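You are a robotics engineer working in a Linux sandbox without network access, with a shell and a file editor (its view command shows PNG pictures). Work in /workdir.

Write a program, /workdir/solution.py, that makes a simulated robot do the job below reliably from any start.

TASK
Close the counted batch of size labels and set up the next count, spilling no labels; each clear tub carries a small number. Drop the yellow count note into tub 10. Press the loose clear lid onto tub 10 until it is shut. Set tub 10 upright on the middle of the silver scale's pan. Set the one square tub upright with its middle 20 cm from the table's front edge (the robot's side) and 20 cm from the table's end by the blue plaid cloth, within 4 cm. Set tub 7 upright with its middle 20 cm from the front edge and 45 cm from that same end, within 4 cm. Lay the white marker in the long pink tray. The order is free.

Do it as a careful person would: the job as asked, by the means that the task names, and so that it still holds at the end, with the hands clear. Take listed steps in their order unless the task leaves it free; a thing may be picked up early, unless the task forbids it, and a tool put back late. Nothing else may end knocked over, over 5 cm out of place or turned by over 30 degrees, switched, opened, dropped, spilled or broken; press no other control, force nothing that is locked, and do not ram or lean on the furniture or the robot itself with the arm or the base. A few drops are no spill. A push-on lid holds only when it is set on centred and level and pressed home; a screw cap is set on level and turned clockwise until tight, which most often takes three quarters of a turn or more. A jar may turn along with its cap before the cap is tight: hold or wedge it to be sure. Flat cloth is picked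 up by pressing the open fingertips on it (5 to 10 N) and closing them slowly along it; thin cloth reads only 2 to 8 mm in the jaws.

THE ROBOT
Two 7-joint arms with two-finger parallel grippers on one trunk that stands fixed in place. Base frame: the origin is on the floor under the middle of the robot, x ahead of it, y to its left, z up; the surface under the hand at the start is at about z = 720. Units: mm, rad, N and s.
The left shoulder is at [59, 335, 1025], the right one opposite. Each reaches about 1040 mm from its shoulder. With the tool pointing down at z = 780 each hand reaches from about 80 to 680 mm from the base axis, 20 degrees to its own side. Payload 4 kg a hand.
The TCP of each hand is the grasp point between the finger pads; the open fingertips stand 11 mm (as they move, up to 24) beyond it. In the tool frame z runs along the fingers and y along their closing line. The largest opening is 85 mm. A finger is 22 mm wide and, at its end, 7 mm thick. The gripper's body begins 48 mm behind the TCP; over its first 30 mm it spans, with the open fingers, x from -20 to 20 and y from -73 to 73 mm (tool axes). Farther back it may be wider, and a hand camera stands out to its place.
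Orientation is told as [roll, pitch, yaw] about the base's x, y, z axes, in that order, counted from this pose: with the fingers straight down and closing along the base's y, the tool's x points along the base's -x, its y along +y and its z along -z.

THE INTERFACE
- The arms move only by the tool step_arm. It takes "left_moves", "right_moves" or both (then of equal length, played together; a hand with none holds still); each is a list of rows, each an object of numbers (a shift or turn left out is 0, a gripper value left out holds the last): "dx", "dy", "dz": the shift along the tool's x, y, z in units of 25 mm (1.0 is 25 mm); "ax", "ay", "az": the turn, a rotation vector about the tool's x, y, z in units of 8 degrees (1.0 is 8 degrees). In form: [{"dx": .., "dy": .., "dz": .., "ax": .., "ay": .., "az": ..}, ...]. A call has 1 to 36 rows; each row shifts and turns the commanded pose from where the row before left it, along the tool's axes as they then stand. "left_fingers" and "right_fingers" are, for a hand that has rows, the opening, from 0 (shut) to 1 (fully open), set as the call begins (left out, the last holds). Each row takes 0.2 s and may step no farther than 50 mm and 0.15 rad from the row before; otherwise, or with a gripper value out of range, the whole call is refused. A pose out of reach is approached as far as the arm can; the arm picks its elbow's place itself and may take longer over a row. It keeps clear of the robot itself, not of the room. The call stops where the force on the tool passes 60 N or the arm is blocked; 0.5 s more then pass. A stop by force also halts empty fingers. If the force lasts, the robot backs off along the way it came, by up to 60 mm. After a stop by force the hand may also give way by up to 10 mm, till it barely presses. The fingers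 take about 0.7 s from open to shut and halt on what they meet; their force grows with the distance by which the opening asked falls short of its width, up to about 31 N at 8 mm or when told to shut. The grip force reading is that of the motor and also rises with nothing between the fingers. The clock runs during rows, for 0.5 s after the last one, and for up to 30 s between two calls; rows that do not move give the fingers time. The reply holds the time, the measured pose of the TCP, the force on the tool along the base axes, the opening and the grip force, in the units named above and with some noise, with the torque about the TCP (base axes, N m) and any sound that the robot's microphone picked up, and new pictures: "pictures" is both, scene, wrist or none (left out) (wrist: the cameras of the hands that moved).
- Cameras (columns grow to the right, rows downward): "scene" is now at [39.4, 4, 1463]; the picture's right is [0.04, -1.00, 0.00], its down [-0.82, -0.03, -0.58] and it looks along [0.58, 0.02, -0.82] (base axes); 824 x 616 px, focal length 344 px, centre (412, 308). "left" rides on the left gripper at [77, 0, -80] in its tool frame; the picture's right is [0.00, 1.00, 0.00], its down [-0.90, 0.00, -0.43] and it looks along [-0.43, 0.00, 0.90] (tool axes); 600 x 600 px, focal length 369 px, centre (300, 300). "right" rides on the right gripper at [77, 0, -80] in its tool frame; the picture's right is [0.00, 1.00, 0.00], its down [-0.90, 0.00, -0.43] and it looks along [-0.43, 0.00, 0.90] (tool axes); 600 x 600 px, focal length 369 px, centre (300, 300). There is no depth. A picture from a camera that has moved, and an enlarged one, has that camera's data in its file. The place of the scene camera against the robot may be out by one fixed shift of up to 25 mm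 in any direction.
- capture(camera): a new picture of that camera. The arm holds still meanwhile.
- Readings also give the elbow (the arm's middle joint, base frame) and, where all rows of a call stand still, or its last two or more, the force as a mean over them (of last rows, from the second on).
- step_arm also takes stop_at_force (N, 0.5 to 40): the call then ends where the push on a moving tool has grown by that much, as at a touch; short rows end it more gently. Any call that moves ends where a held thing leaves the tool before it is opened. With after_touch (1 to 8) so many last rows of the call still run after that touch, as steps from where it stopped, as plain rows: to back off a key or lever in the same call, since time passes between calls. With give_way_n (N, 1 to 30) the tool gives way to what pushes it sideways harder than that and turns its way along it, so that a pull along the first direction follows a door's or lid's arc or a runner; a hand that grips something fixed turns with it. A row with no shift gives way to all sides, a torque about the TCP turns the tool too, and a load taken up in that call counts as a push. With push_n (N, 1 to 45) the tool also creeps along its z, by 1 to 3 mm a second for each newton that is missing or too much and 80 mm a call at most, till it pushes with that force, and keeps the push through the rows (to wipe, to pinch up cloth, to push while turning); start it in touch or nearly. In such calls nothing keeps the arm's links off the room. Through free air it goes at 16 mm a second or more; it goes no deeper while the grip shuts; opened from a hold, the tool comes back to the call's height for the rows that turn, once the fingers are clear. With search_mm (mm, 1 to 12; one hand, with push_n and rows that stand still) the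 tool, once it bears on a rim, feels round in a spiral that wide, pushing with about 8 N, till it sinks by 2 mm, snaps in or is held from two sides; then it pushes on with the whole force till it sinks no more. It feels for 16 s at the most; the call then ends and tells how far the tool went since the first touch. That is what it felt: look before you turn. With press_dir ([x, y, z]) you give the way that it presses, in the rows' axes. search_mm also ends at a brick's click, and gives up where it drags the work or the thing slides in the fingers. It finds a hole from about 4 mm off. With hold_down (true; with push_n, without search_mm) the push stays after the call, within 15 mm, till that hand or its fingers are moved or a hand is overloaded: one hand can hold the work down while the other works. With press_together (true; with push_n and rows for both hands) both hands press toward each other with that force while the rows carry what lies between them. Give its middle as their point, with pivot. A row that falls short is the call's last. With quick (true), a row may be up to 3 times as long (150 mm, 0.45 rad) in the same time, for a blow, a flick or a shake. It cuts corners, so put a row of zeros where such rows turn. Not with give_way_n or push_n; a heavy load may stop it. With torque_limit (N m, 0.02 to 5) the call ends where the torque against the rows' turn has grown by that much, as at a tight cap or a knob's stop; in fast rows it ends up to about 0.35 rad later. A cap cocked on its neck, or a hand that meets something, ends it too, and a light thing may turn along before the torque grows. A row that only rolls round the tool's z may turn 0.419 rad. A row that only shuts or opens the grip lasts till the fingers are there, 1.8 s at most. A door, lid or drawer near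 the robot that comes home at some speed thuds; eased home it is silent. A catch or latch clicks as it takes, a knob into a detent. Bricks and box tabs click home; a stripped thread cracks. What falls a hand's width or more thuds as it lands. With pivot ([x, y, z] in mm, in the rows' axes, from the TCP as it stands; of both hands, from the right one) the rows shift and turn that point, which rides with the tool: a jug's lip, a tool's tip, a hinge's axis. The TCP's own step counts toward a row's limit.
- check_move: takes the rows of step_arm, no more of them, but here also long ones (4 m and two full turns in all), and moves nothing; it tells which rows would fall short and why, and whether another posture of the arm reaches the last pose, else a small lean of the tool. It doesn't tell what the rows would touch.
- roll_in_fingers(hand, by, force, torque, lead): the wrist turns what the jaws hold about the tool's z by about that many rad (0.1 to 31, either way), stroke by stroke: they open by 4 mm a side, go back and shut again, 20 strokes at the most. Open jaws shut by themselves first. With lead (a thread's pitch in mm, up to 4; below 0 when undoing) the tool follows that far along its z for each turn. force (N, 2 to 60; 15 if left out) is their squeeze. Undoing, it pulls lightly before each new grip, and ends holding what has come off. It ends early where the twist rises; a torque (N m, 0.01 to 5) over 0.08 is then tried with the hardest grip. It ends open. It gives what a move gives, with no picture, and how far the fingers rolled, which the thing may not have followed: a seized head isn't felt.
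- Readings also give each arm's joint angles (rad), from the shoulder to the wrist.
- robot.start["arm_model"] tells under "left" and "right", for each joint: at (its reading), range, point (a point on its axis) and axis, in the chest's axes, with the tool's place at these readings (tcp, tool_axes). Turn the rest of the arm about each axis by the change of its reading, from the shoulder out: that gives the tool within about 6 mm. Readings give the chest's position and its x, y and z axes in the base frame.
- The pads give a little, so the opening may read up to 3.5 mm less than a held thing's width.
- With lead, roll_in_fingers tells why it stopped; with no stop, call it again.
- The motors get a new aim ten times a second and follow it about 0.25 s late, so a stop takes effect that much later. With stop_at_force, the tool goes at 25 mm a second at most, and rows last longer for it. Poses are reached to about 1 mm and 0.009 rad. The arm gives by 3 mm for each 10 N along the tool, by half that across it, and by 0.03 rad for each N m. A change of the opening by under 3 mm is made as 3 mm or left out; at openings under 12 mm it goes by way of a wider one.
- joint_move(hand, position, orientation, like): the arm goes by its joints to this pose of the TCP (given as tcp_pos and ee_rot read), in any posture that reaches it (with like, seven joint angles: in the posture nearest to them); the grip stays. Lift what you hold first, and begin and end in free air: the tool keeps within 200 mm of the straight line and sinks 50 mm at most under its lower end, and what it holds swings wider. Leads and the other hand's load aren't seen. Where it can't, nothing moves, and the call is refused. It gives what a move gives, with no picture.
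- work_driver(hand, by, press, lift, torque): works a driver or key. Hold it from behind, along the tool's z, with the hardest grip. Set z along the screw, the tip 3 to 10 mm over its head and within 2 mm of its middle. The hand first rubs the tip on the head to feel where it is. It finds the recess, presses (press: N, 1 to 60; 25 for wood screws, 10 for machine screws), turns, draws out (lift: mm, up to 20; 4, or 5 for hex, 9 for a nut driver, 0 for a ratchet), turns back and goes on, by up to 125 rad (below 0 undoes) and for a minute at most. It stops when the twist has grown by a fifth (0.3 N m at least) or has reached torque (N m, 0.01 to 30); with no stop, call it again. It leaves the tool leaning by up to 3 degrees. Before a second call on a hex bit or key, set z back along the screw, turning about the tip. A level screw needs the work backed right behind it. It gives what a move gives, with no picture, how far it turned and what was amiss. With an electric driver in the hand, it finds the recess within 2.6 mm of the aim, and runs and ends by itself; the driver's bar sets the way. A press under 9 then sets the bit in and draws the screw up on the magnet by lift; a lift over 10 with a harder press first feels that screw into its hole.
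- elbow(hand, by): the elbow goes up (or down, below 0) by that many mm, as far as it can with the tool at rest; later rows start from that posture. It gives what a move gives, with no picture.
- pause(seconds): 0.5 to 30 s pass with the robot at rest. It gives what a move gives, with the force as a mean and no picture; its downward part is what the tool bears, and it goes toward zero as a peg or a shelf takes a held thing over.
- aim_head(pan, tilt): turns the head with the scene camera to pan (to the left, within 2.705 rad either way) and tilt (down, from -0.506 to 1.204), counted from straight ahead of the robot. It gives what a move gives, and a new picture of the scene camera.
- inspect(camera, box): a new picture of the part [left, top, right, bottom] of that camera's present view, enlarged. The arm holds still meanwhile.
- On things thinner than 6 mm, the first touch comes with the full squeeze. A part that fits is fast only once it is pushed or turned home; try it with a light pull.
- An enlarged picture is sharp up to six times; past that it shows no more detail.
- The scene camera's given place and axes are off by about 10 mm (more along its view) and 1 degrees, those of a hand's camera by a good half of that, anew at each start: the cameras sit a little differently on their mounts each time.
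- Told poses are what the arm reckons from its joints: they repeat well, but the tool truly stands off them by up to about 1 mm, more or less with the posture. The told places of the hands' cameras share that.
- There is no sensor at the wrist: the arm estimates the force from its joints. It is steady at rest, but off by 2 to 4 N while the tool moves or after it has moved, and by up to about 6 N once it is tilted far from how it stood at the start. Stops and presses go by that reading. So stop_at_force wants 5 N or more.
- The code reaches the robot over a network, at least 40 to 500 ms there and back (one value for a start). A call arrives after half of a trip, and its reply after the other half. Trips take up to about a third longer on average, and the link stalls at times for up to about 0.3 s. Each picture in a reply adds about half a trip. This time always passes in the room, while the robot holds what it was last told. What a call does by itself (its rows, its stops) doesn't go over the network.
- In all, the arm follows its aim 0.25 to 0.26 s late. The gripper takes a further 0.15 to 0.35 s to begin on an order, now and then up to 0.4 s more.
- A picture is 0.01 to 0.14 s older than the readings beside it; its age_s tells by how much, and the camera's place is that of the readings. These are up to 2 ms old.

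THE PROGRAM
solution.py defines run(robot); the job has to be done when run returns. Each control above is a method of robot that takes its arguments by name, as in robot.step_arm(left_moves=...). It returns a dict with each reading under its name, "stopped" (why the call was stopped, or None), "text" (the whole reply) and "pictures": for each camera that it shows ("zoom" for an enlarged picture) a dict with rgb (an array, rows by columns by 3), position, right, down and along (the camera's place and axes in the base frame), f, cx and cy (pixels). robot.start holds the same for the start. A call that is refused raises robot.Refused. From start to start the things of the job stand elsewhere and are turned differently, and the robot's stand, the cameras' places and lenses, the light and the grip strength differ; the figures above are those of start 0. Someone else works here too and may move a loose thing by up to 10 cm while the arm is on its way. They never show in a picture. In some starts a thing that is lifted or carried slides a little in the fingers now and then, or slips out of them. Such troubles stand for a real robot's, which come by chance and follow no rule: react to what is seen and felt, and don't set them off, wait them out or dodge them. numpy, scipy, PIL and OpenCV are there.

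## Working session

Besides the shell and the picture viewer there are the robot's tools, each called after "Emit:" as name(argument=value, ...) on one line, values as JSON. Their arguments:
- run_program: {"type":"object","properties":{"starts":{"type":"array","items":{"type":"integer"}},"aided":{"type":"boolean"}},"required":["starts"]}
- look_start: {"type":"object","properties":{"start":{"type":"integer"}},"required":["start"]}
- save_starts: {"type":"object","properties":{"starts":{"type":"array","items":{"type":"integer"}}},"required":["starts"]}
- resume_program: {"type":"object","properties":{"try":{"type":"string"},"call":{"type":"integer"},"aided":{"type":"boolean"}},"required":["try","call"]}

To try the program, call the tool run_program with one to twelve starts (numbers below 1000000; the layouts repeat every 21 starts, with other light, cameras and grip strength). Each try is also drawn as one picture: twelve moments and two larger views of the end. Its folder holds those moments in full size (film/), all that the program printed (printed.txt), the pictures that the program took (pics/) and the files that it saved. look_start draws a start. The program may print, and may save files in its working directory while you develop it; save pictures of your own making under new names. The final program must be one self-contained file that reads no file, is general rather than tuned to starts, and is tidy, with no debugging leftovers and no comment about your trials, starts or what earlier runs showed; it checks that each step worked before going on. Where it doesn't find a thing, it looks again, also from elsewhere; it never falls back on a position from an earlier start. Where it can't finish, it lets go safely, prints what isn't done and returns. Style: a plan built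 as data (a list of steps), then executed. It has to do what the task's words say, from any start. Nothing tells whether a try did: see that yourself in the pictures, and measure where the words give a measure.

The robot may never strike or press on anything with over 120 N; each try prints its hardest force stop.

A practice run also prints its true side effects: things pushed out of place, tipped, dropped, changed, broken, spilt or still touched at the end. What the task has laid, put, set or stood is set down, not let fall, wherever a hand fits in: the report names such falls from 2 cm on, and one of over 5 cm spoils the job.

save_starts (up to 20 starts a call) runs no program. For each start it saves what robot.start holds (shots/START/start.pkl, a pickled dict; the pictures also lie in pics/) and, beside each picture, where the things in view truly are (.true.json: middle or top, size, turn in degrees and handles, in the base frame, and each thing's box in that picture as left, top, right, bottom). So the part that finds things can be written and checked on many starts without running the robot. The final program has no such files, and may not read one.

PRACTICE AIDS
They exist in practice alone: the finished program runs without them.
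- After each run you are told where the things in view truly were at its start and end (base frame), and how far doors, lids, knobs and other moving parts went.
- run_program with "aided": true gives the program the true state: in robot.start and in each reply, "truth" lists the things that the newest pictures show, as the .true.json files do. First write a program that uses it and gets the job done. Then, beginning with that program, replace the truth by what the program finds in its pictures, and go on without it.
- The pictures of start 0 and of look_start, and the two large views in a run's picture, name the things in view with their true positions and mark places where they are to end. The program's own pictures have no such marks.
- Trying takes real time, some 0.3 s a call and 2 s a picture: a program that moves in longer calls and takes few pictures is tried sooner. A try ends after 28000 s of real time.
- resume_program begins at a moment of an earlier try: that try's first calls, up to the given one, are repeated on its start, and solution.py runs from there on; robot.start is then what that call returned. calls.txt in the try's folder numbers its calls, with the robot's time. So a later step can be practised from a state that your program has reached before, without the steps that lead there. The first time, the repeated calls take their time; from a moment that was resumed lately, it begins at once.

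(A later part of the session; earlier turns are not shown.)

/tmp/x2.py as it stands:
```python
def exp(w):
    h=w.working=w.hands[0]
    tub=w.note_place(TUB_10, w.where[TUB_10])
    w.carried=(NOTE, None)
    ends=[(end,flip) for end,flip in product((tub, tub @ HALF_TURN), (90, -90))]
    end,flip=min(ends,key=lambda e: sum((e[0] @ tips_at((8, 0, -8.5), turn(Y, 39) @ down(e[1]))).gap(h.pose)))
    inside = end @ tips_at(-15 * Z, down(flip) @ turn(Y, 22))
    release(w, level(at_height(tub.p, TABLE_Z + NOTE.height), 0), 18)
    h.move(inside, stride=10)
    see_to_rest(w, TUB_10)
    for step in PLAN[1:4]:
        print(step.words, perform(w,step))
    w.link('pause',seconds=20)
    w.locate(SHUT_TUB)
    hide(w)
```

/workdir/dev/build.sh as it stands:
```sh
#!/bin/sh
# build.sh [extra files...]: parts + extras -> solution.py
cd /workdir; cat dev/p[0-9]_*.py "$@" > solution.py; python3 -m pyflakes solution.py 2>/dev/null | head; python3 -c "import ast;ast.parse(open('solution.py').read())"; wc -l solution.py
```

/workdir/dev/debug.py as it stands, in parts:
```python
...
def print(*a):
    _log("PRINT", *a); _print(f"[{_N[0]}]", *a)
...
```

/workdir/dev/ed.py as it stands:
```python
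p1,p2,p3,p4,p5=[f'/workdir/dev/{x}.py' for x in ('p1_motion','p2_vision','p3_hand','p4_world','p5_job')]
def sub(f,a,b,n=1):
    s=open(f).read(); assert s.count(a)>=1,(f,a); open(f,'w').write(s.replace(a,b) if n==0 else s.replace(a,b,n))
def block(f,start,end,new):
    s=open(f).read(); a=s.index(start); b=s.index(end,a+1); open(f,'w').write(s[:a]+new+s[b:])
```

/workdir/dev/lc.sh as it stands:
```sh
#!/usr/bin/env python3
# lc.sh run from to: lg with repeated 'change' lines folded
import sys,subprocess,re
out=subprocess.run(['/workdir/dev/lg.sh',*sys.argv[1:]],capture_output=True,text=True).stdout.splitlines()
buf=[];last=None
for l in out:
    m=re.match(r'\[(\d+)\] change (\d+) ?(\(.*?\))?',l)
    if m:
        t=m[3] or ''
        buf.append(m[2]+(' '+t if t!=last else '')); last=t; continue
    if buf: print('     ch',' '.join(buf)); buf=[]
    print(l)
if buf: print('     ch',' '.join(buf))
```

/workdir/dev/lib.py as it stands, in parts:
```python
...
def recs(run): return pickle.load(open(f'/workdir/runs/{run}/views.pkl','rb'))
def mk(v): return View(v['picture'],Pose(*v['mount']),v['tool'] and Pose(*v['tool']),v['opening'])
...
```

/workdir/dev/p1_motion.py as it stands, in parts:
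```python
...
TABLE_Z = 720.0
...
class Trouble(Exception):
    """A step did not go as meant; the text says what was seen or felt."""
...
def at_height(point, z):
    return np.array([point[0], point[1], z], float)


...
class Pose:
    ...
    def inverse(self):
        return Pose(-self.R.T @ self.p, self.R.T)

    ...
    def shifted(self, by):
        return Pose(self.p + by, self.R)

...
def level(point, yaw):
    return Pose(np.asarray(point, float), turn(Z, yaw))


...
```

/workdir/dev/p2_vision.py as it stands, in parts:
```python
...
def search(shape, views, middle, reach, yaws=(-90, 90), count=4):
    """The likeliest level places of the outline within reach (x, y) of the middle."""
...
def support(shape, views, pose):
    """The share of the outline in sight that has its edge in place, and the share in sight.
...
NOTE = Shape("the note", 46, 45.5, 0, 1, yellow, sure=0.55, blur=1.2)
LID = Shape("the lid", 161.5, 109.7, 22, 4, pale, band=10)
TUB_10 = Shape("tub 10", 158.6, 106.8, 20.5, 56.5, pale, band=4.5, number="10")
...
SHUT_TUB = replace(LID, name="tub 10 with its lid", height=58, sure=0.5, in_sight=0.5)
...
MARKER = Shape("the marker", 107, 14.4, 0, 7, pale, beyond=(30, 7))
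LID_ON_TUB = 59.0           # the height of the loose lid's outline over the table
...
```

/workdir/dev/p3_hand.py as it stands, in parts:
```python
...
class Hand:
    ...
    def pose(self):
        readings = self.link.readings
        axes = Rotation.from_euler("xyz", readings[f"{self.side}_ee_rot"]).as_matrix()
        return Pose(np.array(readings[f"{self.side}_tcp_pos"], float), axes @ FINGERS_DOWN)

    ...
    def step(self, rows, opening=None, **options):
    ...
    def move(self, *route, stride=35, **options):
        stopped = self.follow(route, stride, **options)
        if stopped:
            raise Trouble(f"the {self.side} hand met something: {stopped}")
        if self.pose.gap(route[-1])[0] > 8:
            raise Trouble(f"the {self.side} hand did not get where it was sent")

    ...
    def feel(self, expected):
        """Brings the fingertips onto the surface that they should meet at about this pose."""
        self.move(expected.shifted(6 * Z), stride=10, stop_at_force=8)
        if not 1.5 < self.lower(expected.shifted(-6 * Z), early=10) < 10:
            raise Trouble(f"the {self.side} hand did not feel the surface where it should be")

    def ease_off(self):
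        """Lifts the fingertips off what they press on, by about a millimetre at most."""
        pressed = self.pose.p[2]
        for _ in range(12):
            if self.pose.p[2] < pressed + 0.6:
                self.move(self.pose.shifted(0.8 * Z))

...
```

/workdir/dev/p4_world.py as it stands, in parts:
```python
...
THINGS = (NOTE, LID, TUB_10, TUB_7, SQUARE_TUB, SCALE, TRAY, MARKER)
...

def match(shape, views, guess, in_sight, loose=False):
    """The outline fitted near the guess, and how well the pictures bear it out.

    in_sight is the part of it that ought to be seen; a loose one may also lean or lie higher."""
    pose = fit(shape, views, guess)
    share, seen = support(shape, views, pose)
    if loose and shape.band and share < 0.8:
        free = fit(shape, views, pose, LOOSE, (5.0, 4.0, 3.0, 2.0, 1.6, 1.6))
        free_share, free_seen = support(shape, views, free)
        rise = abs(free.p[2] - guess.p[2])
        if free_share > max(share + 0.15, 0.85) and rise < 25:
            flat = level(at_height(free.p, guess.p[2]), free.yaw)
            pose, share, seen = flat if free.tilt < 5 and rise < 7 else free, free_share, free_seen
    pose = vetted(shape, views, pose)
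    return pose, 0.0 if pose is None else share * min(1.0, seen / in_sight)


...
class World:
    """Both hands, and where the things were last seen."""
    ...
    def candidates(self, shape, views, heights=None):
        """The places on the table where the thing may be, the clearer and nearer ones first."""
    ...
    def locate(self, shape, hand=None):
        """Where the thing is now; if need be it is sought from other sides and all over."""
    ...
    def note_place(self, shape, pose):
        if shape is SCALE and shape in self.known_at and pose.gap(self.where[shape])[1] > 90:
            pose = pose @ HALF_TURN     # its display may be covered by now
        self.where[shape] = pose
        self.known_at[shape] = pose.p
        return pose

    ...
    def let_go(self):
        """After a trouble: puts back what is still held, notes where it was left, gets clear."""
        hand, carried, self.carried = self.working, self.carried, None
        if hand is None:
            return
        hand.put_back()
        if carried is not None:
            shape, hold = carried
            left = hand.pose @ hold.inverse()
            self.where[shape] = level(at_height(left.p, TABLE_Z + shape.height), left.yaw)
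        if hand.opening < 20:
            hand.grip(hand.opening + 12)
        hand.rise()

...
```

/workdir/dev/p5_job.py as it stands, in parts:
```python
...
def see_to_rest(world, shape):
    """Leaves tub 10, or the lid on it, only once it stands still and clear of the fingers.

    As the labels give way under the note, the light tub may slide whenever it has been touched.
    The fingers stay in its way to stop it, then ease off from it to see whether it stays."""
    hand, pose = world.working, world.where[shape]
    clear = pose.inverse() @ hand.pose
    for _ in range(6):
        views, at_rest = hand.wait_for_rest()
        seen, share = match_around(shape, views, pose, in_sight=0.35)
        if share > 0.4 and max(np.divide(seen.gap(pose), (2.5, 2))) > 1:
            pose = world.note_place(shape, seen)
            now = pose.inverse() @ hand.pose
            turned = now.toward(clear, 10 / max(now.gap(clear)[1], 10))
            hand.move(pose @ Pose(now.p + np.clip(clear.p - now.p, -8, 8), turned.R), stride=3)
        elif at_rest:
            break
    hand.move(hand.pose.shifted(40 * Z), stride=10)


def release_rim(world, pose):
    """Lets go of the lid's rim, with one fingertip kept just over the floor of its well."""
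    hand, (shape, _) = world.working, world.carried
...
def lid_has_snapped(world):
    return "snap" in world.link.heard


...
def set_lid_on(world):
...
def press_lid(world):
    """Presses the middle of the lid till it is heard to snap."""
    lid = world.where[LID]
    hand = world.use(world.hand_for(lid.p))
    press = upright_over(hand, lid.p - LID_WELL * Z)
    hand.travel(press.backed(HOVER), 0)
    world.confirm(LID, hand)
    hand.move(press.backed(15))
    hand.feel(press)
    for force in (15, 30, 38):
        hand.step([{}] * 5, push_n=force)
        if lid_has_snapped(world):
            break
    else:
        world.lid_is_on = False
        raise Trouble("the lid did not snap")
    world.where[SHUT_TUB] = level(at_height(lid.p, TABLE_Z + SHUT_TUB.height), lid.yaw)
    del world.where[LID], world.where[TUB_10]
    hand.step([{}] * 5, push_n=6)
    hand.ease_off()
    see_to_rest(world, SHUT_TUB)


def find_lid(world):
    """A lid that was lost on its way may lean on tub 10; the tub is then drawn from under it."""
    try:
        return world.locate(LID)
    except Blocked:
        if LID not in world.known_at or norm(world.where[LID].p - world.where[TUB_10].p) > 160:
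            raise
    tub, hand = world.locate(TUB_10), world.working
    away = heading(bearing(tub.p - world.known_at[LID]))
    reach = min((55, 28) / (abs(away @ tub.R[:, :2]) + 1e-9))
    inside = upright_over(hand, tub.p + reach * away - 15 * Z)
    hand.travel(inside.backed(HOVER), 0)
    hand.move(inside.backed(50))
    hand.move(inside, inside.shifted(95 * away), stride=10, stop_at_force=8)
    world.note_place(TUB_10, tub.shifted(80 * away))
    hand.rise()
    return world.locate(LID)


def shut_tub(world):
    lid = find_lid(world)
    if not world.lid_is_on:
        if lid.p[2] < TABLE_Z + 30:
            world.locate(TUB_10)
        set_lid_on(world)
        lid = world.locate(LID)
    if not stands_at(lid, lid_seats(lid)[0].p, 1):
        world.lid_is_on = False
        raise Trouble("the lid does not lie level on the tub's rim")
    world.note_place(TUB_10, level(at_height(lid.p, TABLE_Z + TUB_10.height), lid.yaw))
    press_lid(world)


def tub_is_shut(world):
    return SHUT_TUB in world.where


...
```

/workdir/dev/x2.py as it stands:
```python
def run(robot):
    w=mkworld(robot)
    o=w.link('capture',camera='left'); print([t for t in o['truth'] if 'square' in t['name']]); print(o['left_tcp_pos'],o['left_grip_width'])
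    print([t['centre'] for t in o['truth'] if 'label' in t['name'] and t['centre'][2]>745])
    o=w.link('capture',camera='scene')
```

```bash
cd /workdir; dev/lc.sh 078_start2019 0 160 | grep -v "joint\| f1.0"; grep "change" runs/078_start2019/log.txt | awk 'NR%3==0' | cut -c1-90 | head -10
```

```text
[1] l 1 f0.21 [401.2 95 787] [-39 0 -96] w 18.5 
[2] l 1 [401.2 95 786.9] [-39 0 -96] w 18.5 
[3] l 18 [376.2 89.3 783.8] [0 22 -96] w 18.5 
     ch 87289 ([331.0, 109.0], -115.0) 97911 ([350.0, 135.0], -140.0) 136 135 128 150
[16] fit tub 10 [349.4 135.8 776.5] yaw -50.3 s 1.00 v 0.29 ERR [-0.6 0.8] -0.3 truez 749.0 
[17] l 5 [371.2 95.7 783.6] [0 22 -106] w 18.5 
     ch 9076 72 68 71 56
[28] fit tub 10 [349.5 135.7 776.5] yaw -50.2 s 1.00 v 0.32 ERR [-0.5 0.7] -0.2 truez 749.0 
[29] l 4 [371.5 96.2 824] [0 22 -106] w 18.5 
[29] ===== drop the note into tub 10
[30] l 3 [365.4 74.2 899.7] [0 22 -106] w 18.5 
[33] fit tub 10 [349.5 136.3 776.5] yaw -50.3 s 1.00 v 1.00 ERR [-0.5 1.3] -0.3 truez 749.0 
[33] PRINT drop the note into tub 10 True
[33] ===== press the lid onto tub 10
[35] l 2 [440.8 -122.5 856.6] [0 15 -100] w 85.3 
[36] fit the lid [449.8 -69.1 724] yaw 0.0 s 1.00 v 1.00 ERR [-0.2 0.9] 0.0 truez 723.0 
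[37] l 3 [438.7 -132.6 900.2] [0 15 -100] w 85.3 
[39] fit tub 10 [349.7 136 776.5] yaw -50.2 s 1.00 v 0.97 ERR [-0.3 1] -0.2 truez 749.0 
[41] l 1 f0.31 [449.8 -19.2 899.8] [0 0 0] w 26.0 
[42] l 2 [449.4 -19 855] [0 0 0] w 26.0 
[43] fit the lid [449.7 -69.6 724] yaw -0.0 s 1.00 v 0.86 ERR [-0.3 0.4] -0.0 truez 723.0 
[44] l 3 [450.1 -20.1 780.1] [0 0 0] w 26.0 
[45] l 3 s8 [450.3 -19.8 751.3] [0 0 0] w 26.0 F [1.4, -0.7, 1.5] 
[46] l 5 s5 [449.7 -19.9 744.8] [0 0 -0] w 26.0 F [1.1, -0.6, 2.5] TOUCH5
[47] l 1 [449.7 -20.1 744.8] [0 0 -0] w 26.0 
[48] l 1 f0.0 [449.7 -19.9 745.3] [0 0 -0] w 12.0 
[49] l 1 [449.7 -20.1 745.3] [0 0 -0] w 12.0 
[50] l 11 [449.3 -20.3 825.9] [0 0 -0] w 12.0 
[51] l 16 [388.1 167.9 826.1] [0 0 -50] w 12.0 
[52] l 3 [390.1 199.7 844.6] [0 0 -51] w 12.0 
[53] fit tub 10 [286.3 65.5 776.5] yaw -50.2 s 1.00 v 0.17 ERR [-63.7 -69.5] -0.2 truez 749.0 
[53] fit the lid [353.1 168.4 823.9] yaw -49.8 tilt 0.2 s 1.00 v 0.24 ERR [0.1 -0.6] 1.2 truez 817.0 tilt 8
[54] l 6 [385.8 166.8 810.6] [0 0 -52] w 12.0 
[55] l 1 [385.6 166.5 810.1] [0 0 -52] w 12.0 
[56] l 1 [385.9 166.4 809.4] [0 0 -51] w 12.0 
[57] l 4 s5 [387.9 167.4 803] [0 0 -51] w 12.0 F [0.1, -0.8, 2.7] TOUCH4
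[58] l 1 f0.28 [386.6 166.8 802.5] [1 0 -51] w 23.9 
[59] l 1 [386.8 166.9 802.6] [1 0 -51] w 23.9 
[60] l 2 s5 [386.9 166.8 802.4] [0 0 -51] w 23.9 F [1.2, -2.8, 2.2] TOUCH2
[61] l 1 [386.9 166.8 802.5] [1 0 -51] w 23.9 
[62] l 1 [386.9 167 803.6] [1 0 -51] w 23.9 
     ch 0 ([348.0, 133.0], -140.0) 0 0 0
[71] fit the lid [348 135 779] yaw -51.3 s 1.00 v 0.38 ERR [-1 0] -0.3 truez 779.0 tilt 2
[72] l 4 [386.9 166.5 844.1] [1 0 -51] w 23.9 
[73] l 3 [386.8 166.1 899.5] [1 0 -51] w 23.9 
[76] fit the lid [348.5 135.9 779] yaw -51.5 s 0.95 v 0.96 ERR [-0.5 0.9] -0.5 truez 779.0 tilt 2
[77] l 1 f0.0 [399.3 117.2 912.3] [0 15 -20] w 0.0 
[78] l 3 [348.1 136.7 909.6] [0 0 -20] w 0.0 
[79] fit the lid [349 136.1 779] yaw -51.9 s 0.85 v 0.83 ERR [0 1.1] -0.9 truez 779.0 tilt 2
[80] l 3 [347.6 135.2 814.6] [0 0 -20] w 0.0 
[81] l 1 s8 [348.6 135.7 806] [0 0 -20] w 0.0 F [1.8, -1.3, 1.5] 
[82] l 5 s5 [349.4 135.4 801.4] [0 0 -20] w 0.0 F [0.8, -0.6, 1.9] TOUCH5
[83] l 5 {'push_n': 15} [349.6 135.3 800.9] [0 -1 -20] w 0.0 F [0.8, -0.7, 13.6] 
[84] l 5 {'push_n': 30} [349.8 135.1 800.6] [0 -1 -20] w 0.0 F [-1.1, 0.7, 26.5] 
[85] l 5 {'push_n': 38} [350.3 134.9 800.2] [0 -1 -20] w 0.0 F [-3.1, 1.9, 39.1] 
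[85] PRINT press the lid onto tub 10: the lid did not snap
[86] l 1 f0.14 [350.1 135.4 801.1] [0 -1 -20] w 12.0 
[87] l 1 [350.2 135.3 801.3] [0 -1 -20] w 12.0 
[88] l 4 [349.2 136.3 884.7] [0 -1 -20] w 12.0 
[90] l 3 [399.4 117.3 911.3] [0 15 -20] w 84.8 
[91] fit the lid [351.7 142.2 779] yaw -51.2 s 1.00 v 0.97 ERR [-0.3 0.2] -0.2 truez 778.0 
[93] l 1 f0.31 [312.8 110.9 910.2] [0 0 129] w 25.6 
[94] fit the lid [352.2 143.1 779] yaw -51.2 s 0.98 v 0.81 ERR [0.2 1.1] -0.2 truez 778.0 
[95] l 3 [313.2 112.4 834.5] [0 0 129] w 25.6 
[96] l 3 s8 [313.7 111.3 805.7] [0 0 129] w 25.6 F [1.5, -1.2, 2.2] 
[97] l 5 s5 [313.7 111.4 799.7] [0 0 129] w 25.6 F [1.0, -1.2, 4.0] ['heard: snap', "stopped in row 5 (left hand): the force on the tool changed by as
[98] l 1 [313.7 111.5 799.9] [0 0 129] w 25.6 
[99] l 1 f0.0 [313.8 111.3 800.7] [0 0 129] w 12.0 
[100] l 1 [313.8 111.3 800.7] [0 0 129] w 12.0 
[101] l 4 [313.1 111.6 825.6] [0 0 129] w 12.0 
[102] l 1 [310.1 104 825.1] [0 0 128] w 12.0 
[103] l 3 [307.2 72.6 846] [0 0 128] w 12.0 
[104] fit tub 10 [276.9 206.5 776.5] yaw -33.1 s 0.33 v 0.04 
[104] fit the lid [345.1 103.1 825.2] yaw -51.5 tilt 0.2 s 1.00 v 0.24 ERR [0.1 1.1] 0.5 truez 823.0 
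[104] PRINT press the lid onto tub 10: tub 10 is no longer where it was
[105] l 3 s8 [313.8 111.8 845.7] [0 1 129] w 12.0 F [1.3, -1.6, 0.5] 
[106] l 18 s5 [313.9 111.7 800.8] [0 0 129] w 12.0 F [0.8, -0.8, 1.9] 
[107] l 1 f0.28 [313.9 111.7 800.8] [0 0 129] w 23.9 
[108] l 1 [314 111.7 800.8] [0 0 129] w 23.9 
[109] l 4 [313.1 111.6 899.6] [0 1 129] w 23.9 
[112] l 2 [361.7 195.7 856] [0 15 80] w 85.3 
[113] fit the lid [350.7 142.4 779] yaw -51.1 s 0.95 v 0.96 ERR [-1.3 0.4] -0.1 truez 778.0 
[114] l 2 [359.4 195.9 912.6] [0 15 80] w 85.3 
[115] fit the lid [351.1 142.4 779] yaw -51.0 s 1.00 v 1.00 ERR [-0.9 0.4] -0.0 truez 778.0 
[117] l 1 f0.31 [312.7 111.1 910.1] [0 0 129] w 26.5 
[118] fit the lid [351.6 142.8 779] yaw -51.1 s 1.00 v 0.79 ERR [-0.4 0.8] -0.1 truez 778.0 
[119] l 3 [312.4 111.4 834.5] [0 0 129] w 26.5 
[120] l 3 s8 [312.3 112.1 806.1] [0 0 129] w 26.5 F [1.7, -0.2, 0.3] 
[121] l 5 s5 [313 112.2 799.7] [0 0 129] w 26.5 F [1.3, -1.8, 1.5] TOUCH5
[122] l 1 [313 111 799.9] [0 0 129] w 26.5 
[123] l 1 f0.0 [313.1 110.9 800.6] [0 0 129] w 12.0 
[124] l 1 [313.1 110.9 800.6] [0 0 129] w 12.0 
[125] l 4 [313.2 111.6 825.4] [0 0 129] w 12.0 
[126] l 1 [310.2 104.5 825.4] [0 0 128] w 12.0 
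[127] l 3 [306.2 72 845.8] [-1 0 128] w 12.0 
[128] fit tub 10 [346.9 97.5 776.5] yaw -51.8 s 0.51 v 0.65 ERR [2.9 -4.5] -1.8 truez 795.0 tilt 1
[128] fit the lid [344.4 103 825.4] yaw -51.7 tilt 0.6 s 1.00 v 0.24 ERR [0.4 1] 0.3 truez 824.0 tilt 1
[128] PRINT press the lid onto tub 10: tub 10 is no longer where it was
[129] l 3 s8 [312.9 110.9 844.9] [0 0 129] w 12.0 F [1.6, -0.4, 0.5] 
[130] l 18 s5 [313.7 111 800.7] [0 0 129] w 12.0 F [1.6, -0.6, 3.6] 
[131] l 1 f0.28 [313.2 111 800] [0 0 129] w 23.9 
[132] l 1 [313.4 110.9 800.2] [0 0 129] w 23.9 
[133] l 4 [312.7 110.8 900.1] [0 0 129] w 23.9 
[136] l 2 [360.8 195.5 856.5] [0 15 80] w 85.3 
[137] fit the lid [353.1 143.6 779] yaw -51.0 s 0.99 v 0.96 ERR [-0.9 0.6] 0.0 truez 778.0 
[138] l 2 [362.3 196.4 912.4] [0 15 80] w 85.3 
[139] fit the lid [353.4 143.6 779] yaw -51.0 s 1.00 v 1.00 ERR [-0.6 0.6] 0.0 truez 778.0 
[141] l 1 f0.31 [314.4 112 909.8] [0 0 129] w 26.5 
[142] fit the lid [353.8 144.7 779] yaw -51.0 s 0.98 v 0.82 ERR [-0.2 1.7] -0.0 truez 778.0 
[143] l 3 [315 113.7 835.3] [0 0 129] w 26.5 
[144] l 3 s8 [314.8 113.2 805.7] [0 0 129] w 26.5 F [0.4, -2.2, 2.7] 
[145] l 5 s5 [315.7 112.9 799.6] [0 0 129] w 26.5 F [1.6, -0.6, 2.6] TOUCH5
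[146] l 1 [315.6 113.2 799.7] [0 0 129] w 26.5 
[147] l 1 f0.0 [316 113.1 800.3] [0 0 129] w 12.0 
[148] l 1 [316 113.1 800.3] [0 0 129] w 12.0 
[149] l 4 [314.5 113.4 825] [0 0 129] w 12.0 
[150] l 1 [311.1 104.7 826.5] [0 0 129] w 12.0 
[151] l 3 [306.3 72.6 844.9] [0 0 129] w 12.0 
[152] fit tub 10 [346 97.8 776.5] yaw -51.5 s 0.50 v 0.67 
[152] fit the lid [344 103.6 824.2] yaw -51.5 s 1.00 v 0.24 ERR [0 0.6] -0.5 truez 822.0 
[152] PRINT press the lid onto tub 10: tub 10 is no longer where it was
[153] l 3 s8 [316.5 113.4 844.3] [0 0 129] w 12.0 F [0.4, -2.2, 0.0] 
[154] l 18 s5 [315.9 114 800.8] [0 0 129] w 12.0 F [2.0, -1.1, 1.9] 
[155] l 1 f0.28 [316.2 113.6 801] [0 0 129] w 23.9 
[156] l 1 [316.2 113.6 801] [0 0 129] w 23.9 
[157] l 4 [316 113.8 900.8] [0 0 129] w 23.9 
[157] PRINT press the lid onto tub 10 False
[157] ===== set tub 10 on the scale
[10]    change 136 ([350.0, 135.0], -140.0) [23, 17, 12, 18]
[16]    change 150 ([350.0, 135.0], -140.0) [23, 17, 12, 18]
[24]    change 68 ([350.0, 135.0], -140.0) [17, 16, 16, 17]
[46] t276 step_ l 5 {'stop_at_force': 5} [449.7 -19.9 744.8] [ 0.  0. -0.] w 26.0 F [1.1, 
[65]    change 0 ([348.0, 133.0], -140.0) [17, 16, 16, 16]
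[71]    change 0 ([348.0, 133.0], -140.0) [17, 17, 16, 16]
[121] t395 step_ l 5 {'stop_at_force': 5} [313.  112.2 799.7] [ -0.   0. 129.] w 26.5 F [1
[216] t565 step_ r 2 {'stop_at_force': 5} [ 438.7 -298.3  817.9] [ 0. -0.  0.] w 23.9 F [-
[225]    change 0 ([438.0, -250.0], -88.0) [22, 64, 66, 24]
[233]    change 0 ([438.0, -250.0], -88.0) [22, 64, 66, 24]
```

```bash
cd /workdir; cat > /tmp/e.py <<'EOF'
exec(open('/workdir/dev/ed.py').read())
block(p5,'    hand.feel(press)\n','def find_lid(','''    hand.feel(press)
    for force in (15, 30, 38):
        hand.step([{}] * 5, push_n=force)
        if lid_has_snapped(world):
            break
    hand.step([{}] * 5, push_n=6)
    hand.ease_off()
    lid = see_to_rest(world, LID)
    if not lid_has_snapped(world):
        world.lid_is_on = False
        world.note_place(TUB_10, standing(TUB_10, lid))
        raise Trouble("the lid did not snap")
    world.where[SHUT_TUB] = standing(SHUT_TUB, lid)
    del world.where[LID], world.where[TUB_10]


''')
block(p5,'def shut_tub(','def tub_is_shut(','''def shut_tub(world):
    lid = find_lid(world)
    if not (world.lid_is_on or lid_has_snapped(world)):
        if lid.p[2] < TABLE_Z + 30:
            world.locate(TUB_10)
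        set_lid_on(world)
        lid = world.locate(LID)
    if abs(lid.p[2] - TABLE_Z - LID_ON_TUB) > 6 or lid.tilt > 4:
        world.lid_is_on = False
        raise Trouble("the lid does not lie level on the tub's rim")
    press_lid(world)


''')
sub(p5,'''    hand.move(hand.pose.shifted(40 * Z), stride=10)


def release_rim''','''    hand.move(hand.pose.shifted(40 * Z), stride=10)
    return pose


def release_rim''')
sub(p5,'''level(at_height(tub.p, TABLE_Z + NOTE.height), 0), 18)''','''standing(NOTE, tub), 18)''')
sub(p4,'''level(at_height(left.p, TABLE_Z + shape.height), left.yaw)''','''standing(shape, left)''')
sub(p4,'''            left = hand.pose @ hold.inverse()
            self.where[shape] = standing(shape, left)''','''            self.where[shape] = standing(shape, hand.pose @ hold.inverse())''')
sub(p4,'''def match(shape, views''','''def standing(shape, pose):
    """The thing's pose if it stands on the table at this place."""
    return level(at_height(pose.p, TABLE_Z + shape.height), pose.yaw)


def match(shape, views''')
EOF
python3 /tmp/e.py; dev/xr.sh /tmp/x2.py 037_start2019; grep -n "standing" dev/p*.py
```

```text
dev/p4_world.py:13:def standing(shape, pose):
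dev/p4_world.py:235:            self.where[shape] = standing(shape, hand.pose @ hold.inverse())
dev/p5_job.py:278:    release(world, standing(NOTE, tub), 18)
dev/p5_job.py:365:        world.note_place(TUB_10, standing(TUB_10, lid))
dev/p5_job.py:367:    world.where[SHUT_TUB] = standing(SHUT_TUB, lid)
```

Emit:
resume_program(try="037_start2019", call=74, aided=true)

```text
start 2019: the program ran to its end; ended at 481 s after 155 calls; force stops 0; side effects: none; picture: runs/079_start2019/film.png
truly, at the start (base frame, mm): count note middle [490.0, 310.0, 721.0], its own corners [[461.0, 323.0, 722.0], [476.0, 282.0, 722.0], [519.0, 297.0, 720.0], [504.0, 338.0, 720.0]], 100% lying open; number 10 tub middle [378.0, 97.0, 749.0], turned -96.0 degrees; kitchen scale pan top [438.0, -250.0, 738.0], turned -90.0 degrees; marker pen middle [684.0, 58.0, 727.0], turned -37.0 degrees; pen tray top [575.0, -185.0, 724.0], turned -90.0 degrees; number 7 tub middle [778.0, -34.0, 742.0], turned -101.0 degrees; square number 8 tub middle [700.0, 256.0, 756.0], turned -90.0 degrees; long pink tray middle [575.0, -185.0, 725.0], turned -90.0 degrees; tub lid middle [450.0, -70.0, 723.0], turned -90.0 degrees; kitchen scale middle [420.0, -250.0, 729.0], turned -90.0 degrees; count slip middle [576.0, -3.0, 724.0], its own corners [[565.0, 5.0, 725.0], [570.0, -16.0, 725.0], [588.0, -12.0, 725.0], [583.0, 10.0, 725.0]], 100% lying open; tape tag middle [633.0, 10.0, 721.0], turned -72.0 degrees; filled mailing bag middle [670.0, -363.0, 765.0]; kitchen scale tare button middle [334.0, -305.0, 739.0], slid to -0.0 (shut 0.0, open 2.0); xxxl size label middle [648.0, 293.0, 727.0], its own corners [[653.0, 306.0, 725.0], [639.0, 304.0, 725.0], [642.0, 280.0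, 727.0], [656.0, 282.0, 728.0]], 100% lying open; xxxl size label middle [655.0, 286.0, 730.0], its own corners [[659.0, 272.0, 731.0], [668.0, 282.0, 733.0], [652.0, 299.0, 728.0], [642.0, 289.0, 728.0]], 100% lying open
truly, at the end (base frame, mm): count note middle [482.0, -229.0, 764.0], its own corners [[495.0, -217.0, 738.0], [506.0, -250.0, 765.0], [470.0, -241.0, 791.0], [459.0, -208.0, 764.0]], 65% lying open; number 10 tub middle [438.0, -250.0, 767.0], turned -91.0 degrees
truly, parts that move: kitchen scale tare button slides from 0 (shut) to 2 (open) mm: -0 at the start, -0 to -0 on the way, -0 at the end
[37] drop the note into tub 10 True
[108] press the lid onto tub 10 True
[151] set tub 10 on the scale True
calls 155 cpu 4
```

```bash
cd /workdir; dev/lc.sh 079_start2019 0 160 | grep -v "joint\| f1.0" | sed -n '1,12p;28,200p' | cut -c1-125; grep "  change" runs/079_start2019/log.txt | awk 'NR%2==0' | cut -c1-90 | head -20
```

```text
[1] l 1 f0.21 [401.2 95 787] [-39 0 -96] w 18.5 
[2] l 1 [401.2 95 786.9] [-39 0 -96] w 18.5 
[3] l 18 [376.2 89.3 783.8] [0 22 -96] w 18.5 
     ch 86759 ([331.0, 109.0], -115.0) 98277 ([350.0, 135.0], -140.0) 842 0 10 8 8
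[18] fit tub 10 [349.4 136 776.5] yaw -50.3 s 1.00 v 0.29 ERR [-0.6 1] -0.3 truez 749.0 
[19] l 6 [371.6 96.2 783.6] [0 22 -106] w 18.5 
     ch 3008 1739 1 0 2 2
[32] fit tub 10 [349.3 135.9 776.5] yaw -50.2 s 1.00 v 0.31 ERR [-0.7 0.9] -0.2 truez 749.0 
[33] l 4 [371.7 95.2 824.2] [0 22 -106] w 18.5 
[33] ===== drop the note into tub 10
[34] l 3 [364.8 73.6 899.9] [0 22 -106] w 18.5 
[37] fit tub 10 [349.6 136.2 776.5] yaw -50.2 s 1.00 v 1.00 ERR [-0.4 1.2] -0.2 truez 749.0 
[54] l 11 [450.8 -19 825.7] [0 0 -0] w 12.0 
[55] l 17 [386.9 168.9 826.2] [0 0 -50] w 12.0 
[56] l 3 [391 200.7 844.7] [0 0 -50] w 12.0 
[57] fit tub 10 [348.7 136 776.5] yaw -50.5 s 1.00 v 0.42 ERR [-1.3 1] -0.5 truez 749.0 
[57] fit the lid [353.4 169.1 823.8] yaw -50.1 tilt 0.1 s 1.00 v 0.24 ERR [-0.6 0.1] -0.1 truez 823.0 
[58] l 6 [386.3 166.8 810.2] [0 0 -51] w 12.0 
[59] l 1 [386.3 167.8 810.6] [0 0 -51] w 12.0 
[60] l 1 [387.6 166.8 809.2] [0 0 -51] w 12.0 
[61] l 1 [386.1 167.9 810.7] [0 0 -51] w 12.0 
[62] l 4 s5 [386.1 167 801.1] [1 -1 -50] w 12.0 F [1.4, -0.7, 3.5] 
[63] l 1 f0.28 [386.1 167 801.1] [1 -1 -50] w 23.9 
[64] l 1 [386.1 167 801.2] [1 -1 -50] w 23.9 
[65] l 2 s5 [386.4 166.9 799.9] [1 -1 -50] w 23.9 F [0.9, -0.7, 3.3] TOUCH2
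[66] l 1 [386.4 166.9 800] [1 -1 -50] w 23.9 
[67] l 1 [386.6 166.9 801.3] [1 -1 -50] w 23.9 
     ch 0 0 0 0
[76] fit the lid [348.5 135.3 779] yaw -50.2 s 1.00 v 0.37 ERR [-0.5 0.3] -0.2 truez 778.0 
[77] l 4 [386.2 166.7 841.5] [1 -1 -50] w 23.9 
[78] l 3 [385.6 166.8 899.8] [1 -1 -50] w 23.9 
[81] fit the lid [349 135.8 779] yaw -50.0 s 0.99 v 0.99 ERR [0 0.8] -0.0 truez 778.0 
[82] l 1 f0.0 [399 117.3 911.5] [0 15 -20] w 0.0 
[83] l 3 [348.6 136.6 910.3] [0 0 -20] w 0.0 
[84] fit the lid [348.8 135.6 779] yaw -50.0 s 1.00 v 0.85 ERR [-0.2 0.6] -0.0 truez 778.0 
[85] l 3 [349.1 135.4 815.2] [0 0 -20] w 0.0 
[86] l 1 s8 [348.9 135.2 805.8] [0 0 -20] w 0.0 F [0.2, -0.6, 2.1] 
[87] l 5 s5 [349.7 135.5 799.9] [0 0 -20] w 0.0 F [1.2, -0.7, 2.1] TOUCH5
[88] l 5 {'push_n': 15} [350.1 135.3 799.3] [0 -1 -20] w 0.0 F [1.1, -0.4, 13.9] 
[89] l 5 {'push_n': 30} [350.5 134.8 797.9] [0 0 -20] w 0.0 F [-1.4, 1.8, 31.1] ['heard: snap']
[90] l 5 {'push_n': 6} [350.3 135 798.5] [0 0 -20] w 0.0 F [2.2, -1.2, 5.9] 
[91] l 1 [349.8 135.2 798.6] [0 0 -20] w 0.0 
[92] l 1 [349.9 135.3 798.7] [0 0 -20] w 0.0 
[93] l 1 [349.6 135.9 798.9] [0 0 -20] w 0.0 
[94] l 1 [349.6 135.8 799.9] [0 0 -20] w 0.0 
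     ch 138 ([349.0, 136.0], -140.0) 1091 97 94 88 100
[107] fit the lid [348.4 135.9 779] yaw -49.8 s 0.84 v 0.56 ERR [-0.6 -0.1] 0.2 truez 777.0 
[108] l 4 [349.7 135.8 839.9] [0 0 -20] w 0.0 
[108] PRINT press the lid onto tub 10 True
[108] ===== set tub 10 on the scale
[109] l 3 [349.5 135.5 899.6] [0 0 -20] w 0.0 
[113] r 1 [411.2 -303.2 870.9] [0 15 -100] w 85.3 
[114] fit the scale [420 -249.6 737.5] yaw -179.7 s 1.00 v 0.98 ERR [0 0.4] 0.3 truez 729.0 
[115] r 2 [409.9 -310 899.6] [0 15 -100] w 85.3 
[118] fit tub 10 with its lid [348.3 136.3 778] yaw -49.8 s 1.00 v 1.00 ERR [-0.7 0.3] 0.2 truez 777.0 
[121] r 1 f0.31 [310.5 104.4 908.6] [0 0 -50] w 26.5 
[122] fit tub 10 with its lid [348 135.6 778] yaw -49.5 s 1.00 v 0.87 ERR [-1 -0.4] 0.5 truez 777.0 
[123] r 3 [309.3 102.8 833.9] [0 0 -49] w 26.5 
[124] r 3 s8 [309.6 103 805.2] [0 0 -49] w 26.5 F [0.1, -0.3, 1.3] 
[125] r 5 s5 [310.4 104.4 798.5] [0 0 -50] w 26.5 F [-0.7, -1.6, 3.1] TOUCH5
[126] r 1 [310.5 103.4 798.6] [0 0 -50] w 26.5 
[127] r 1 f0.0 [310.7 103.7 799.7] [0 0 -50] w 12.0 
[128] r 1 [310.6 103.6 799.7] [0 0 -50] w 12.0 
[129] r 6 [310.3 103.3 842] [0 0 -50] w 12.0 
[130] r 22 [439.1 -298.4 843.7] [0 0 -0] w 12.0 
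[131] r 11 s5 [438.7 -297.9 817.7] [0 0 -0] w 12.0 F [-0.7, -0.9, 1.2] 
[132] r 1 f0.28 [438.7 -298 817.6] [0 0 -0] w 23.9 
[133] r 1 [438.7 -298 817.7] [0 0 -0] w 23.9 
[134] r 2 s5 [438.7 -298.3 816.9] [0 0 -0] w 23.9 F [-1.1, -1.0, 2.6] TOUCH2
[135] r 1 [437.7 -298.3 816.9] [0 0 -0] w 23.9 
[136] r 1 [437.9 -298.1 818] [0 0 -0] w 23.9 
     ch 42 ([438.0, -250.0], -91.0) 53 45 59
[145] fit tub 10 with its lid [438.3 -251.4 795.5] yaw -0.3 s 0.92 v 0.31 ERR [0.3 -1.4] 0.7 truez 795.0 
[146] r 4 [438.3 -298.7 859] [0 0 -0] w 23.9 
[148] r 3 [473.9 -249.6 870.2] [0 15 -0] w 85.3 
[149] fit the scale [420.5 -250.8 737.5] yaw -179.6 s 0.82 v 1.00 ERR [0.5 -0.8] 0.4 truez 729.0 
[150] r 2 [491.8 -248.7 928.1] [0 15 0] w 85.3 
[151] fit tub 10 with its lid [438.9 -250.8 795.5] yaw -0.3 s 0.65 v 1.00 ERR [0.9 -0.8] 0.7 truez 795.0 
[151] PRINT set tub 10 on the scale True
[153] fit tub 10 with its lid [438.9 -250.6 795.5] yaw -0.3 s 0.88 v 0.74 ERR [0.9 -0.6] 0.7 truez 795.0 
[8]    change 98277 ([350.0, 135.0], -140.0) [23, 17, 11, 18]
[12]    change 0 ([350.0, 135.0], -140.0) [23, 17, 12, 18]
[16]    change 8 ([350.0, 135.0], -140.0) [23, 17, 12, 18]
[22]    change 3008 ([350.0, 135.0], -140.0) [20, 16, 14, 18]
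[26]    change 1 ([350.0, 135.0], -140.0) [20, 16, 14, 18]
[30]    change 2 ([350.0, 135.0], -140.0) [20, 16, 14, 18]
[70]    change 0 ([350.0, 135.0], -140.0) [21, 16, 13, 18]
[74]    change 0 ([350.0, 135.0], -140.0) [21, 16, 13, 18]
[97]    change 138 ([349.0, 136.0], -140.0) [20, 15, 13, 18]
[101]    change 97 ([349.0, 136.0], -140.0) [20, 12, 9, 17]
[105]    change 88 ([349.0, 136.0], -140.0) [20, 12, 9, 17]
[139]    change 42 ([438.0, -250.0], -91.0) [18, 45, 71, 44]
[143]    change 45 ([438.0, -250.0], -91.0) [18, 45, 71, 44]
```

```bash
cd /workdir; cat dev/lib.py | head -40; ls -d runs/06[01]_* runs/059_*
```

```text
import pickle,time,sys,glob,os
from PIL import Image
for _f in sorted(glob.glob('/workdir/dev/p[0-9]_*.py')): exec(compile(open(_f).read(),_f,'exec'))
np.set_printoptions(precision=2,suppress=True,linewidth=200)
def draw(view,shape,pose,im=None,col=(0,255,0)):
    im=view.rgb.astype('u1').copy() if im is None else im
    for p in view.pixels(pose.apply(shape.outline()[0])): cv2.circle(im,(int(p[0]*16),int(p[1]*16)),16,col,-1,cv2.LINE_AA,4)
    return im
def save(ims,cols=3,name='a',size=None):
    if size: ims=[cv2.resize(m,(size,int(size*m.shape[0]/m.shape[1])),interpolation=cv2.INTER_AREA) for m in ims]
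    h=max(m.shape[0] for m in ims);w=max(m.shape[1] for m in ims);cols=min(cols,len(ims))
    W=np.zeros((h*((len(ims)+cols-1)//cols),w*cols,3),'u1')
    for i,m in enumerate(ims): W[i//cols*h:i//cols*h+m.shape[0],i%cols*w:i%cols*w+m.shape[1]]=m if m.ndim==3 else m[...,None]
    Image.fromarray(W).save(f'/workdir/my/{name}.png')
TN={'the note':'count note','the lid':'tub lid','tub 10':'number 10 tub','tub 7':'number 7 tub','the square tub':'square number 8 tub','the scale':'kitchen scale','the tray':'long pink tray','the marker':'marker pen'}
def load(run):
    out={}
    for v in pickle.load(open(f'/workdir/runs/{run}/views.pkl','rb')):
        w=View(v['picture'],Pose(*v['mount']),v['tool'] and Pose(*v['tool']),v['opening']); w.rec=v; w.rgb=w.rgb; out.setdefault(v['n'],[]).append(w)
    return out
def recs(run): return pickle.load(open(f'/workdir/runs/{run}/views.pkl','rb'))
def mk(v): return View(v['picture'],Pose(*v['mount']),v['tool'] and Pose(*v['tool']),v['opening'])
def ortho(view,pose,hx,hy,k=3):
    P=pose.apply(grid(np.arange(hx,-hx,-1/k),np.arange(hy,-hy,-1/k))); px=view.pixels(P).astype('f4')
    return cv2.remap(view.rgb,px,None,cv2.INTER_CUBIC).clip(0,255).astype('u1')
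def oline(im,shape,hx,hy,k=3):
    im=im.copy()
    for p in shape.outline()[0]: cv2.circle(im,(int((hy-p[1])*k*16),int((hx-p[0])*k*16)),14,(0,255,0),-1,cv2.LINE_AA,4)
    return im
runs/059_start4201
runs/059_start4207
runs/059_start4210
runs/059_start4211
runs/059_start4212
runs/059_start4219
runs/060_start6302
runs/060_start6304
runs/060_start6305
runs/060_start6308
runs/060_start6313
runs/060_start6314
runs/061_start8400
runs/061_start8403
runs/061_start8406
runs/061_start8409
runs/061_start8415
runs/061_start8416
```

```bash
cd /workdir; cat > /tmp/c.py <<'EOF'
exec(open('/workdir/dev/lib.py').read())
import re
for run in ['059_start4201','059_start4210','060_start6302','060_start6313']:
    V=[mk(r) for r in recs(run) if r['n']<=36][:12]
    log=open(f'/workdir/runs/{run}/log.txt').read()
    m=re.search(r'table \[(.*?)\] (\S+)',log)
    w=World.__new__(World); w.table=level([float(x) for x in m[1].split()],float(m[2])); w.side=1
    w.where={s:level([float(x) for x in mm[2].split()],float(mm[3])) for mm in re.finditer(r'survey (.*?) \[(.*?)\] (\S+)',log) for s in THINGS if s.name==mm[1]}
    print(run,'tub',w.where[TUB_10].p,'lid',w.where[LID].p)
    for s in (LID,SHUT_TUB,MARKER):
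        t=time.time(); C=w.candidates(s,V)
        print('  ',s.name,[(c.p.round().tolist(),round(support(s,V,c)[0],2)) for c in C],round(time.time()-t,1))
EOF
python3 /tmp/c.py
```

```text
059_start4201 tub [481.6  89.1 776.5] lid [499.6 -70.  724. ]
   the lid [([500.0, -70.0, 724.0], 0.99), ([526.0, -70.0, 724.0], 0.61), ([473.0, -44.0, 724.0], 0.51), ([473.0, -70.0, 724.0], 0.49), ([525.0, -44.0, 724.0], 0.49)] 5.2
   tub 10 with its lid [([508.0, -58.0, 778.0], 0.39)] 4.3
   the marker [([727.0, 48.0, 727.0], 0.97), ([727.0, 49.0, 731.0], 0.92), ([846.0, 549.0, 731.0], 0.62)] 3.2
059_start4210 tub [389.2  32.6 776.5] lid [ 449.8 -119.6  724. ]
   the lid [([450.0, -120.0, 724.0], 1.0), ([477.0, -120.0, 724.0], 0.55), ([424.0, -120.0, 724.0], 0.51), ([424.0, -145.0, 724.0], 0.44), ([424.0, -94.0, 724.0], 0.44)] 5.5
   tub 10 with its lid [] 4.3
   the marker [([677.0, -0.0, 727.0], 0.98), ([676.0, -1.0, 731.0], 0.93)] 3.3
060_start6302 tub [501.8  44.1 776.5] lid [ 500.2 -120.4  724. ]
   the lid [([500.0, -120.0, 724.0], 1.0), ([552.0, -120.0, 724.0], 0.53), ([526.0, -95.0, 724.0], 0.51), ([526.0, -146.0, 724.0], 0.5), ([476.0, -120.0, 724.0], 0.48)] 5.0
   tub 10 with its lid [] 4.2
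   the marker [([727.0, -1.0, 727.0], 0.97), ([726.0, -2.0, 731.0], 0.9)] 3.2
060_start6313 tub [505.7 -28.  776.5] lid [ 500.8 -170.7  724. ]
   the lid [([501.0, -171.0, 724.0], 0.98), ([529.0, -171.0, 724.0], 0.54), ([475.0, -145.0, 724.0], 0.49), ([475.0, -197.0, 724.0], 0.48), ([799.0, 193.0, 724.0], 0.46)] 4.9
   tub 10 with its lid [] 4.2
   the marker [([727.0, -52.0, 727.0], 0.94), ([726.0, -52.0, 731.0], 0.85), ([745.0, -29.0, 727.0], 0.85), ([744.0, -29.0, 731.0], 0.78)] 3.0
```

```bash
cd /workdir; dev/build.sh dev/debug.py; awk 'length>100' dev/p*.py | head
```

```text
1678 solution.py
                   for guess in search(shape, views, at_height(WORK_MIDDLE, z), WORK_REACH, count=8)]
    im=cv2.resize(cv2.imread(glob.glob(f'/workdir/runs/{r}/pics/{n}_*.png')[0]),(size,size),interpolation=cv2.INTER_AREA); cv2.putText(im,n,(5,size-10),0,0.8,(0,255,255),2); ims.append(im)
cv2.imwrite('/workdir/my/a.png',np.vstack([np.hstack(ims[i:i+cols]) for i in range(0,len(ims),cols)]))
```

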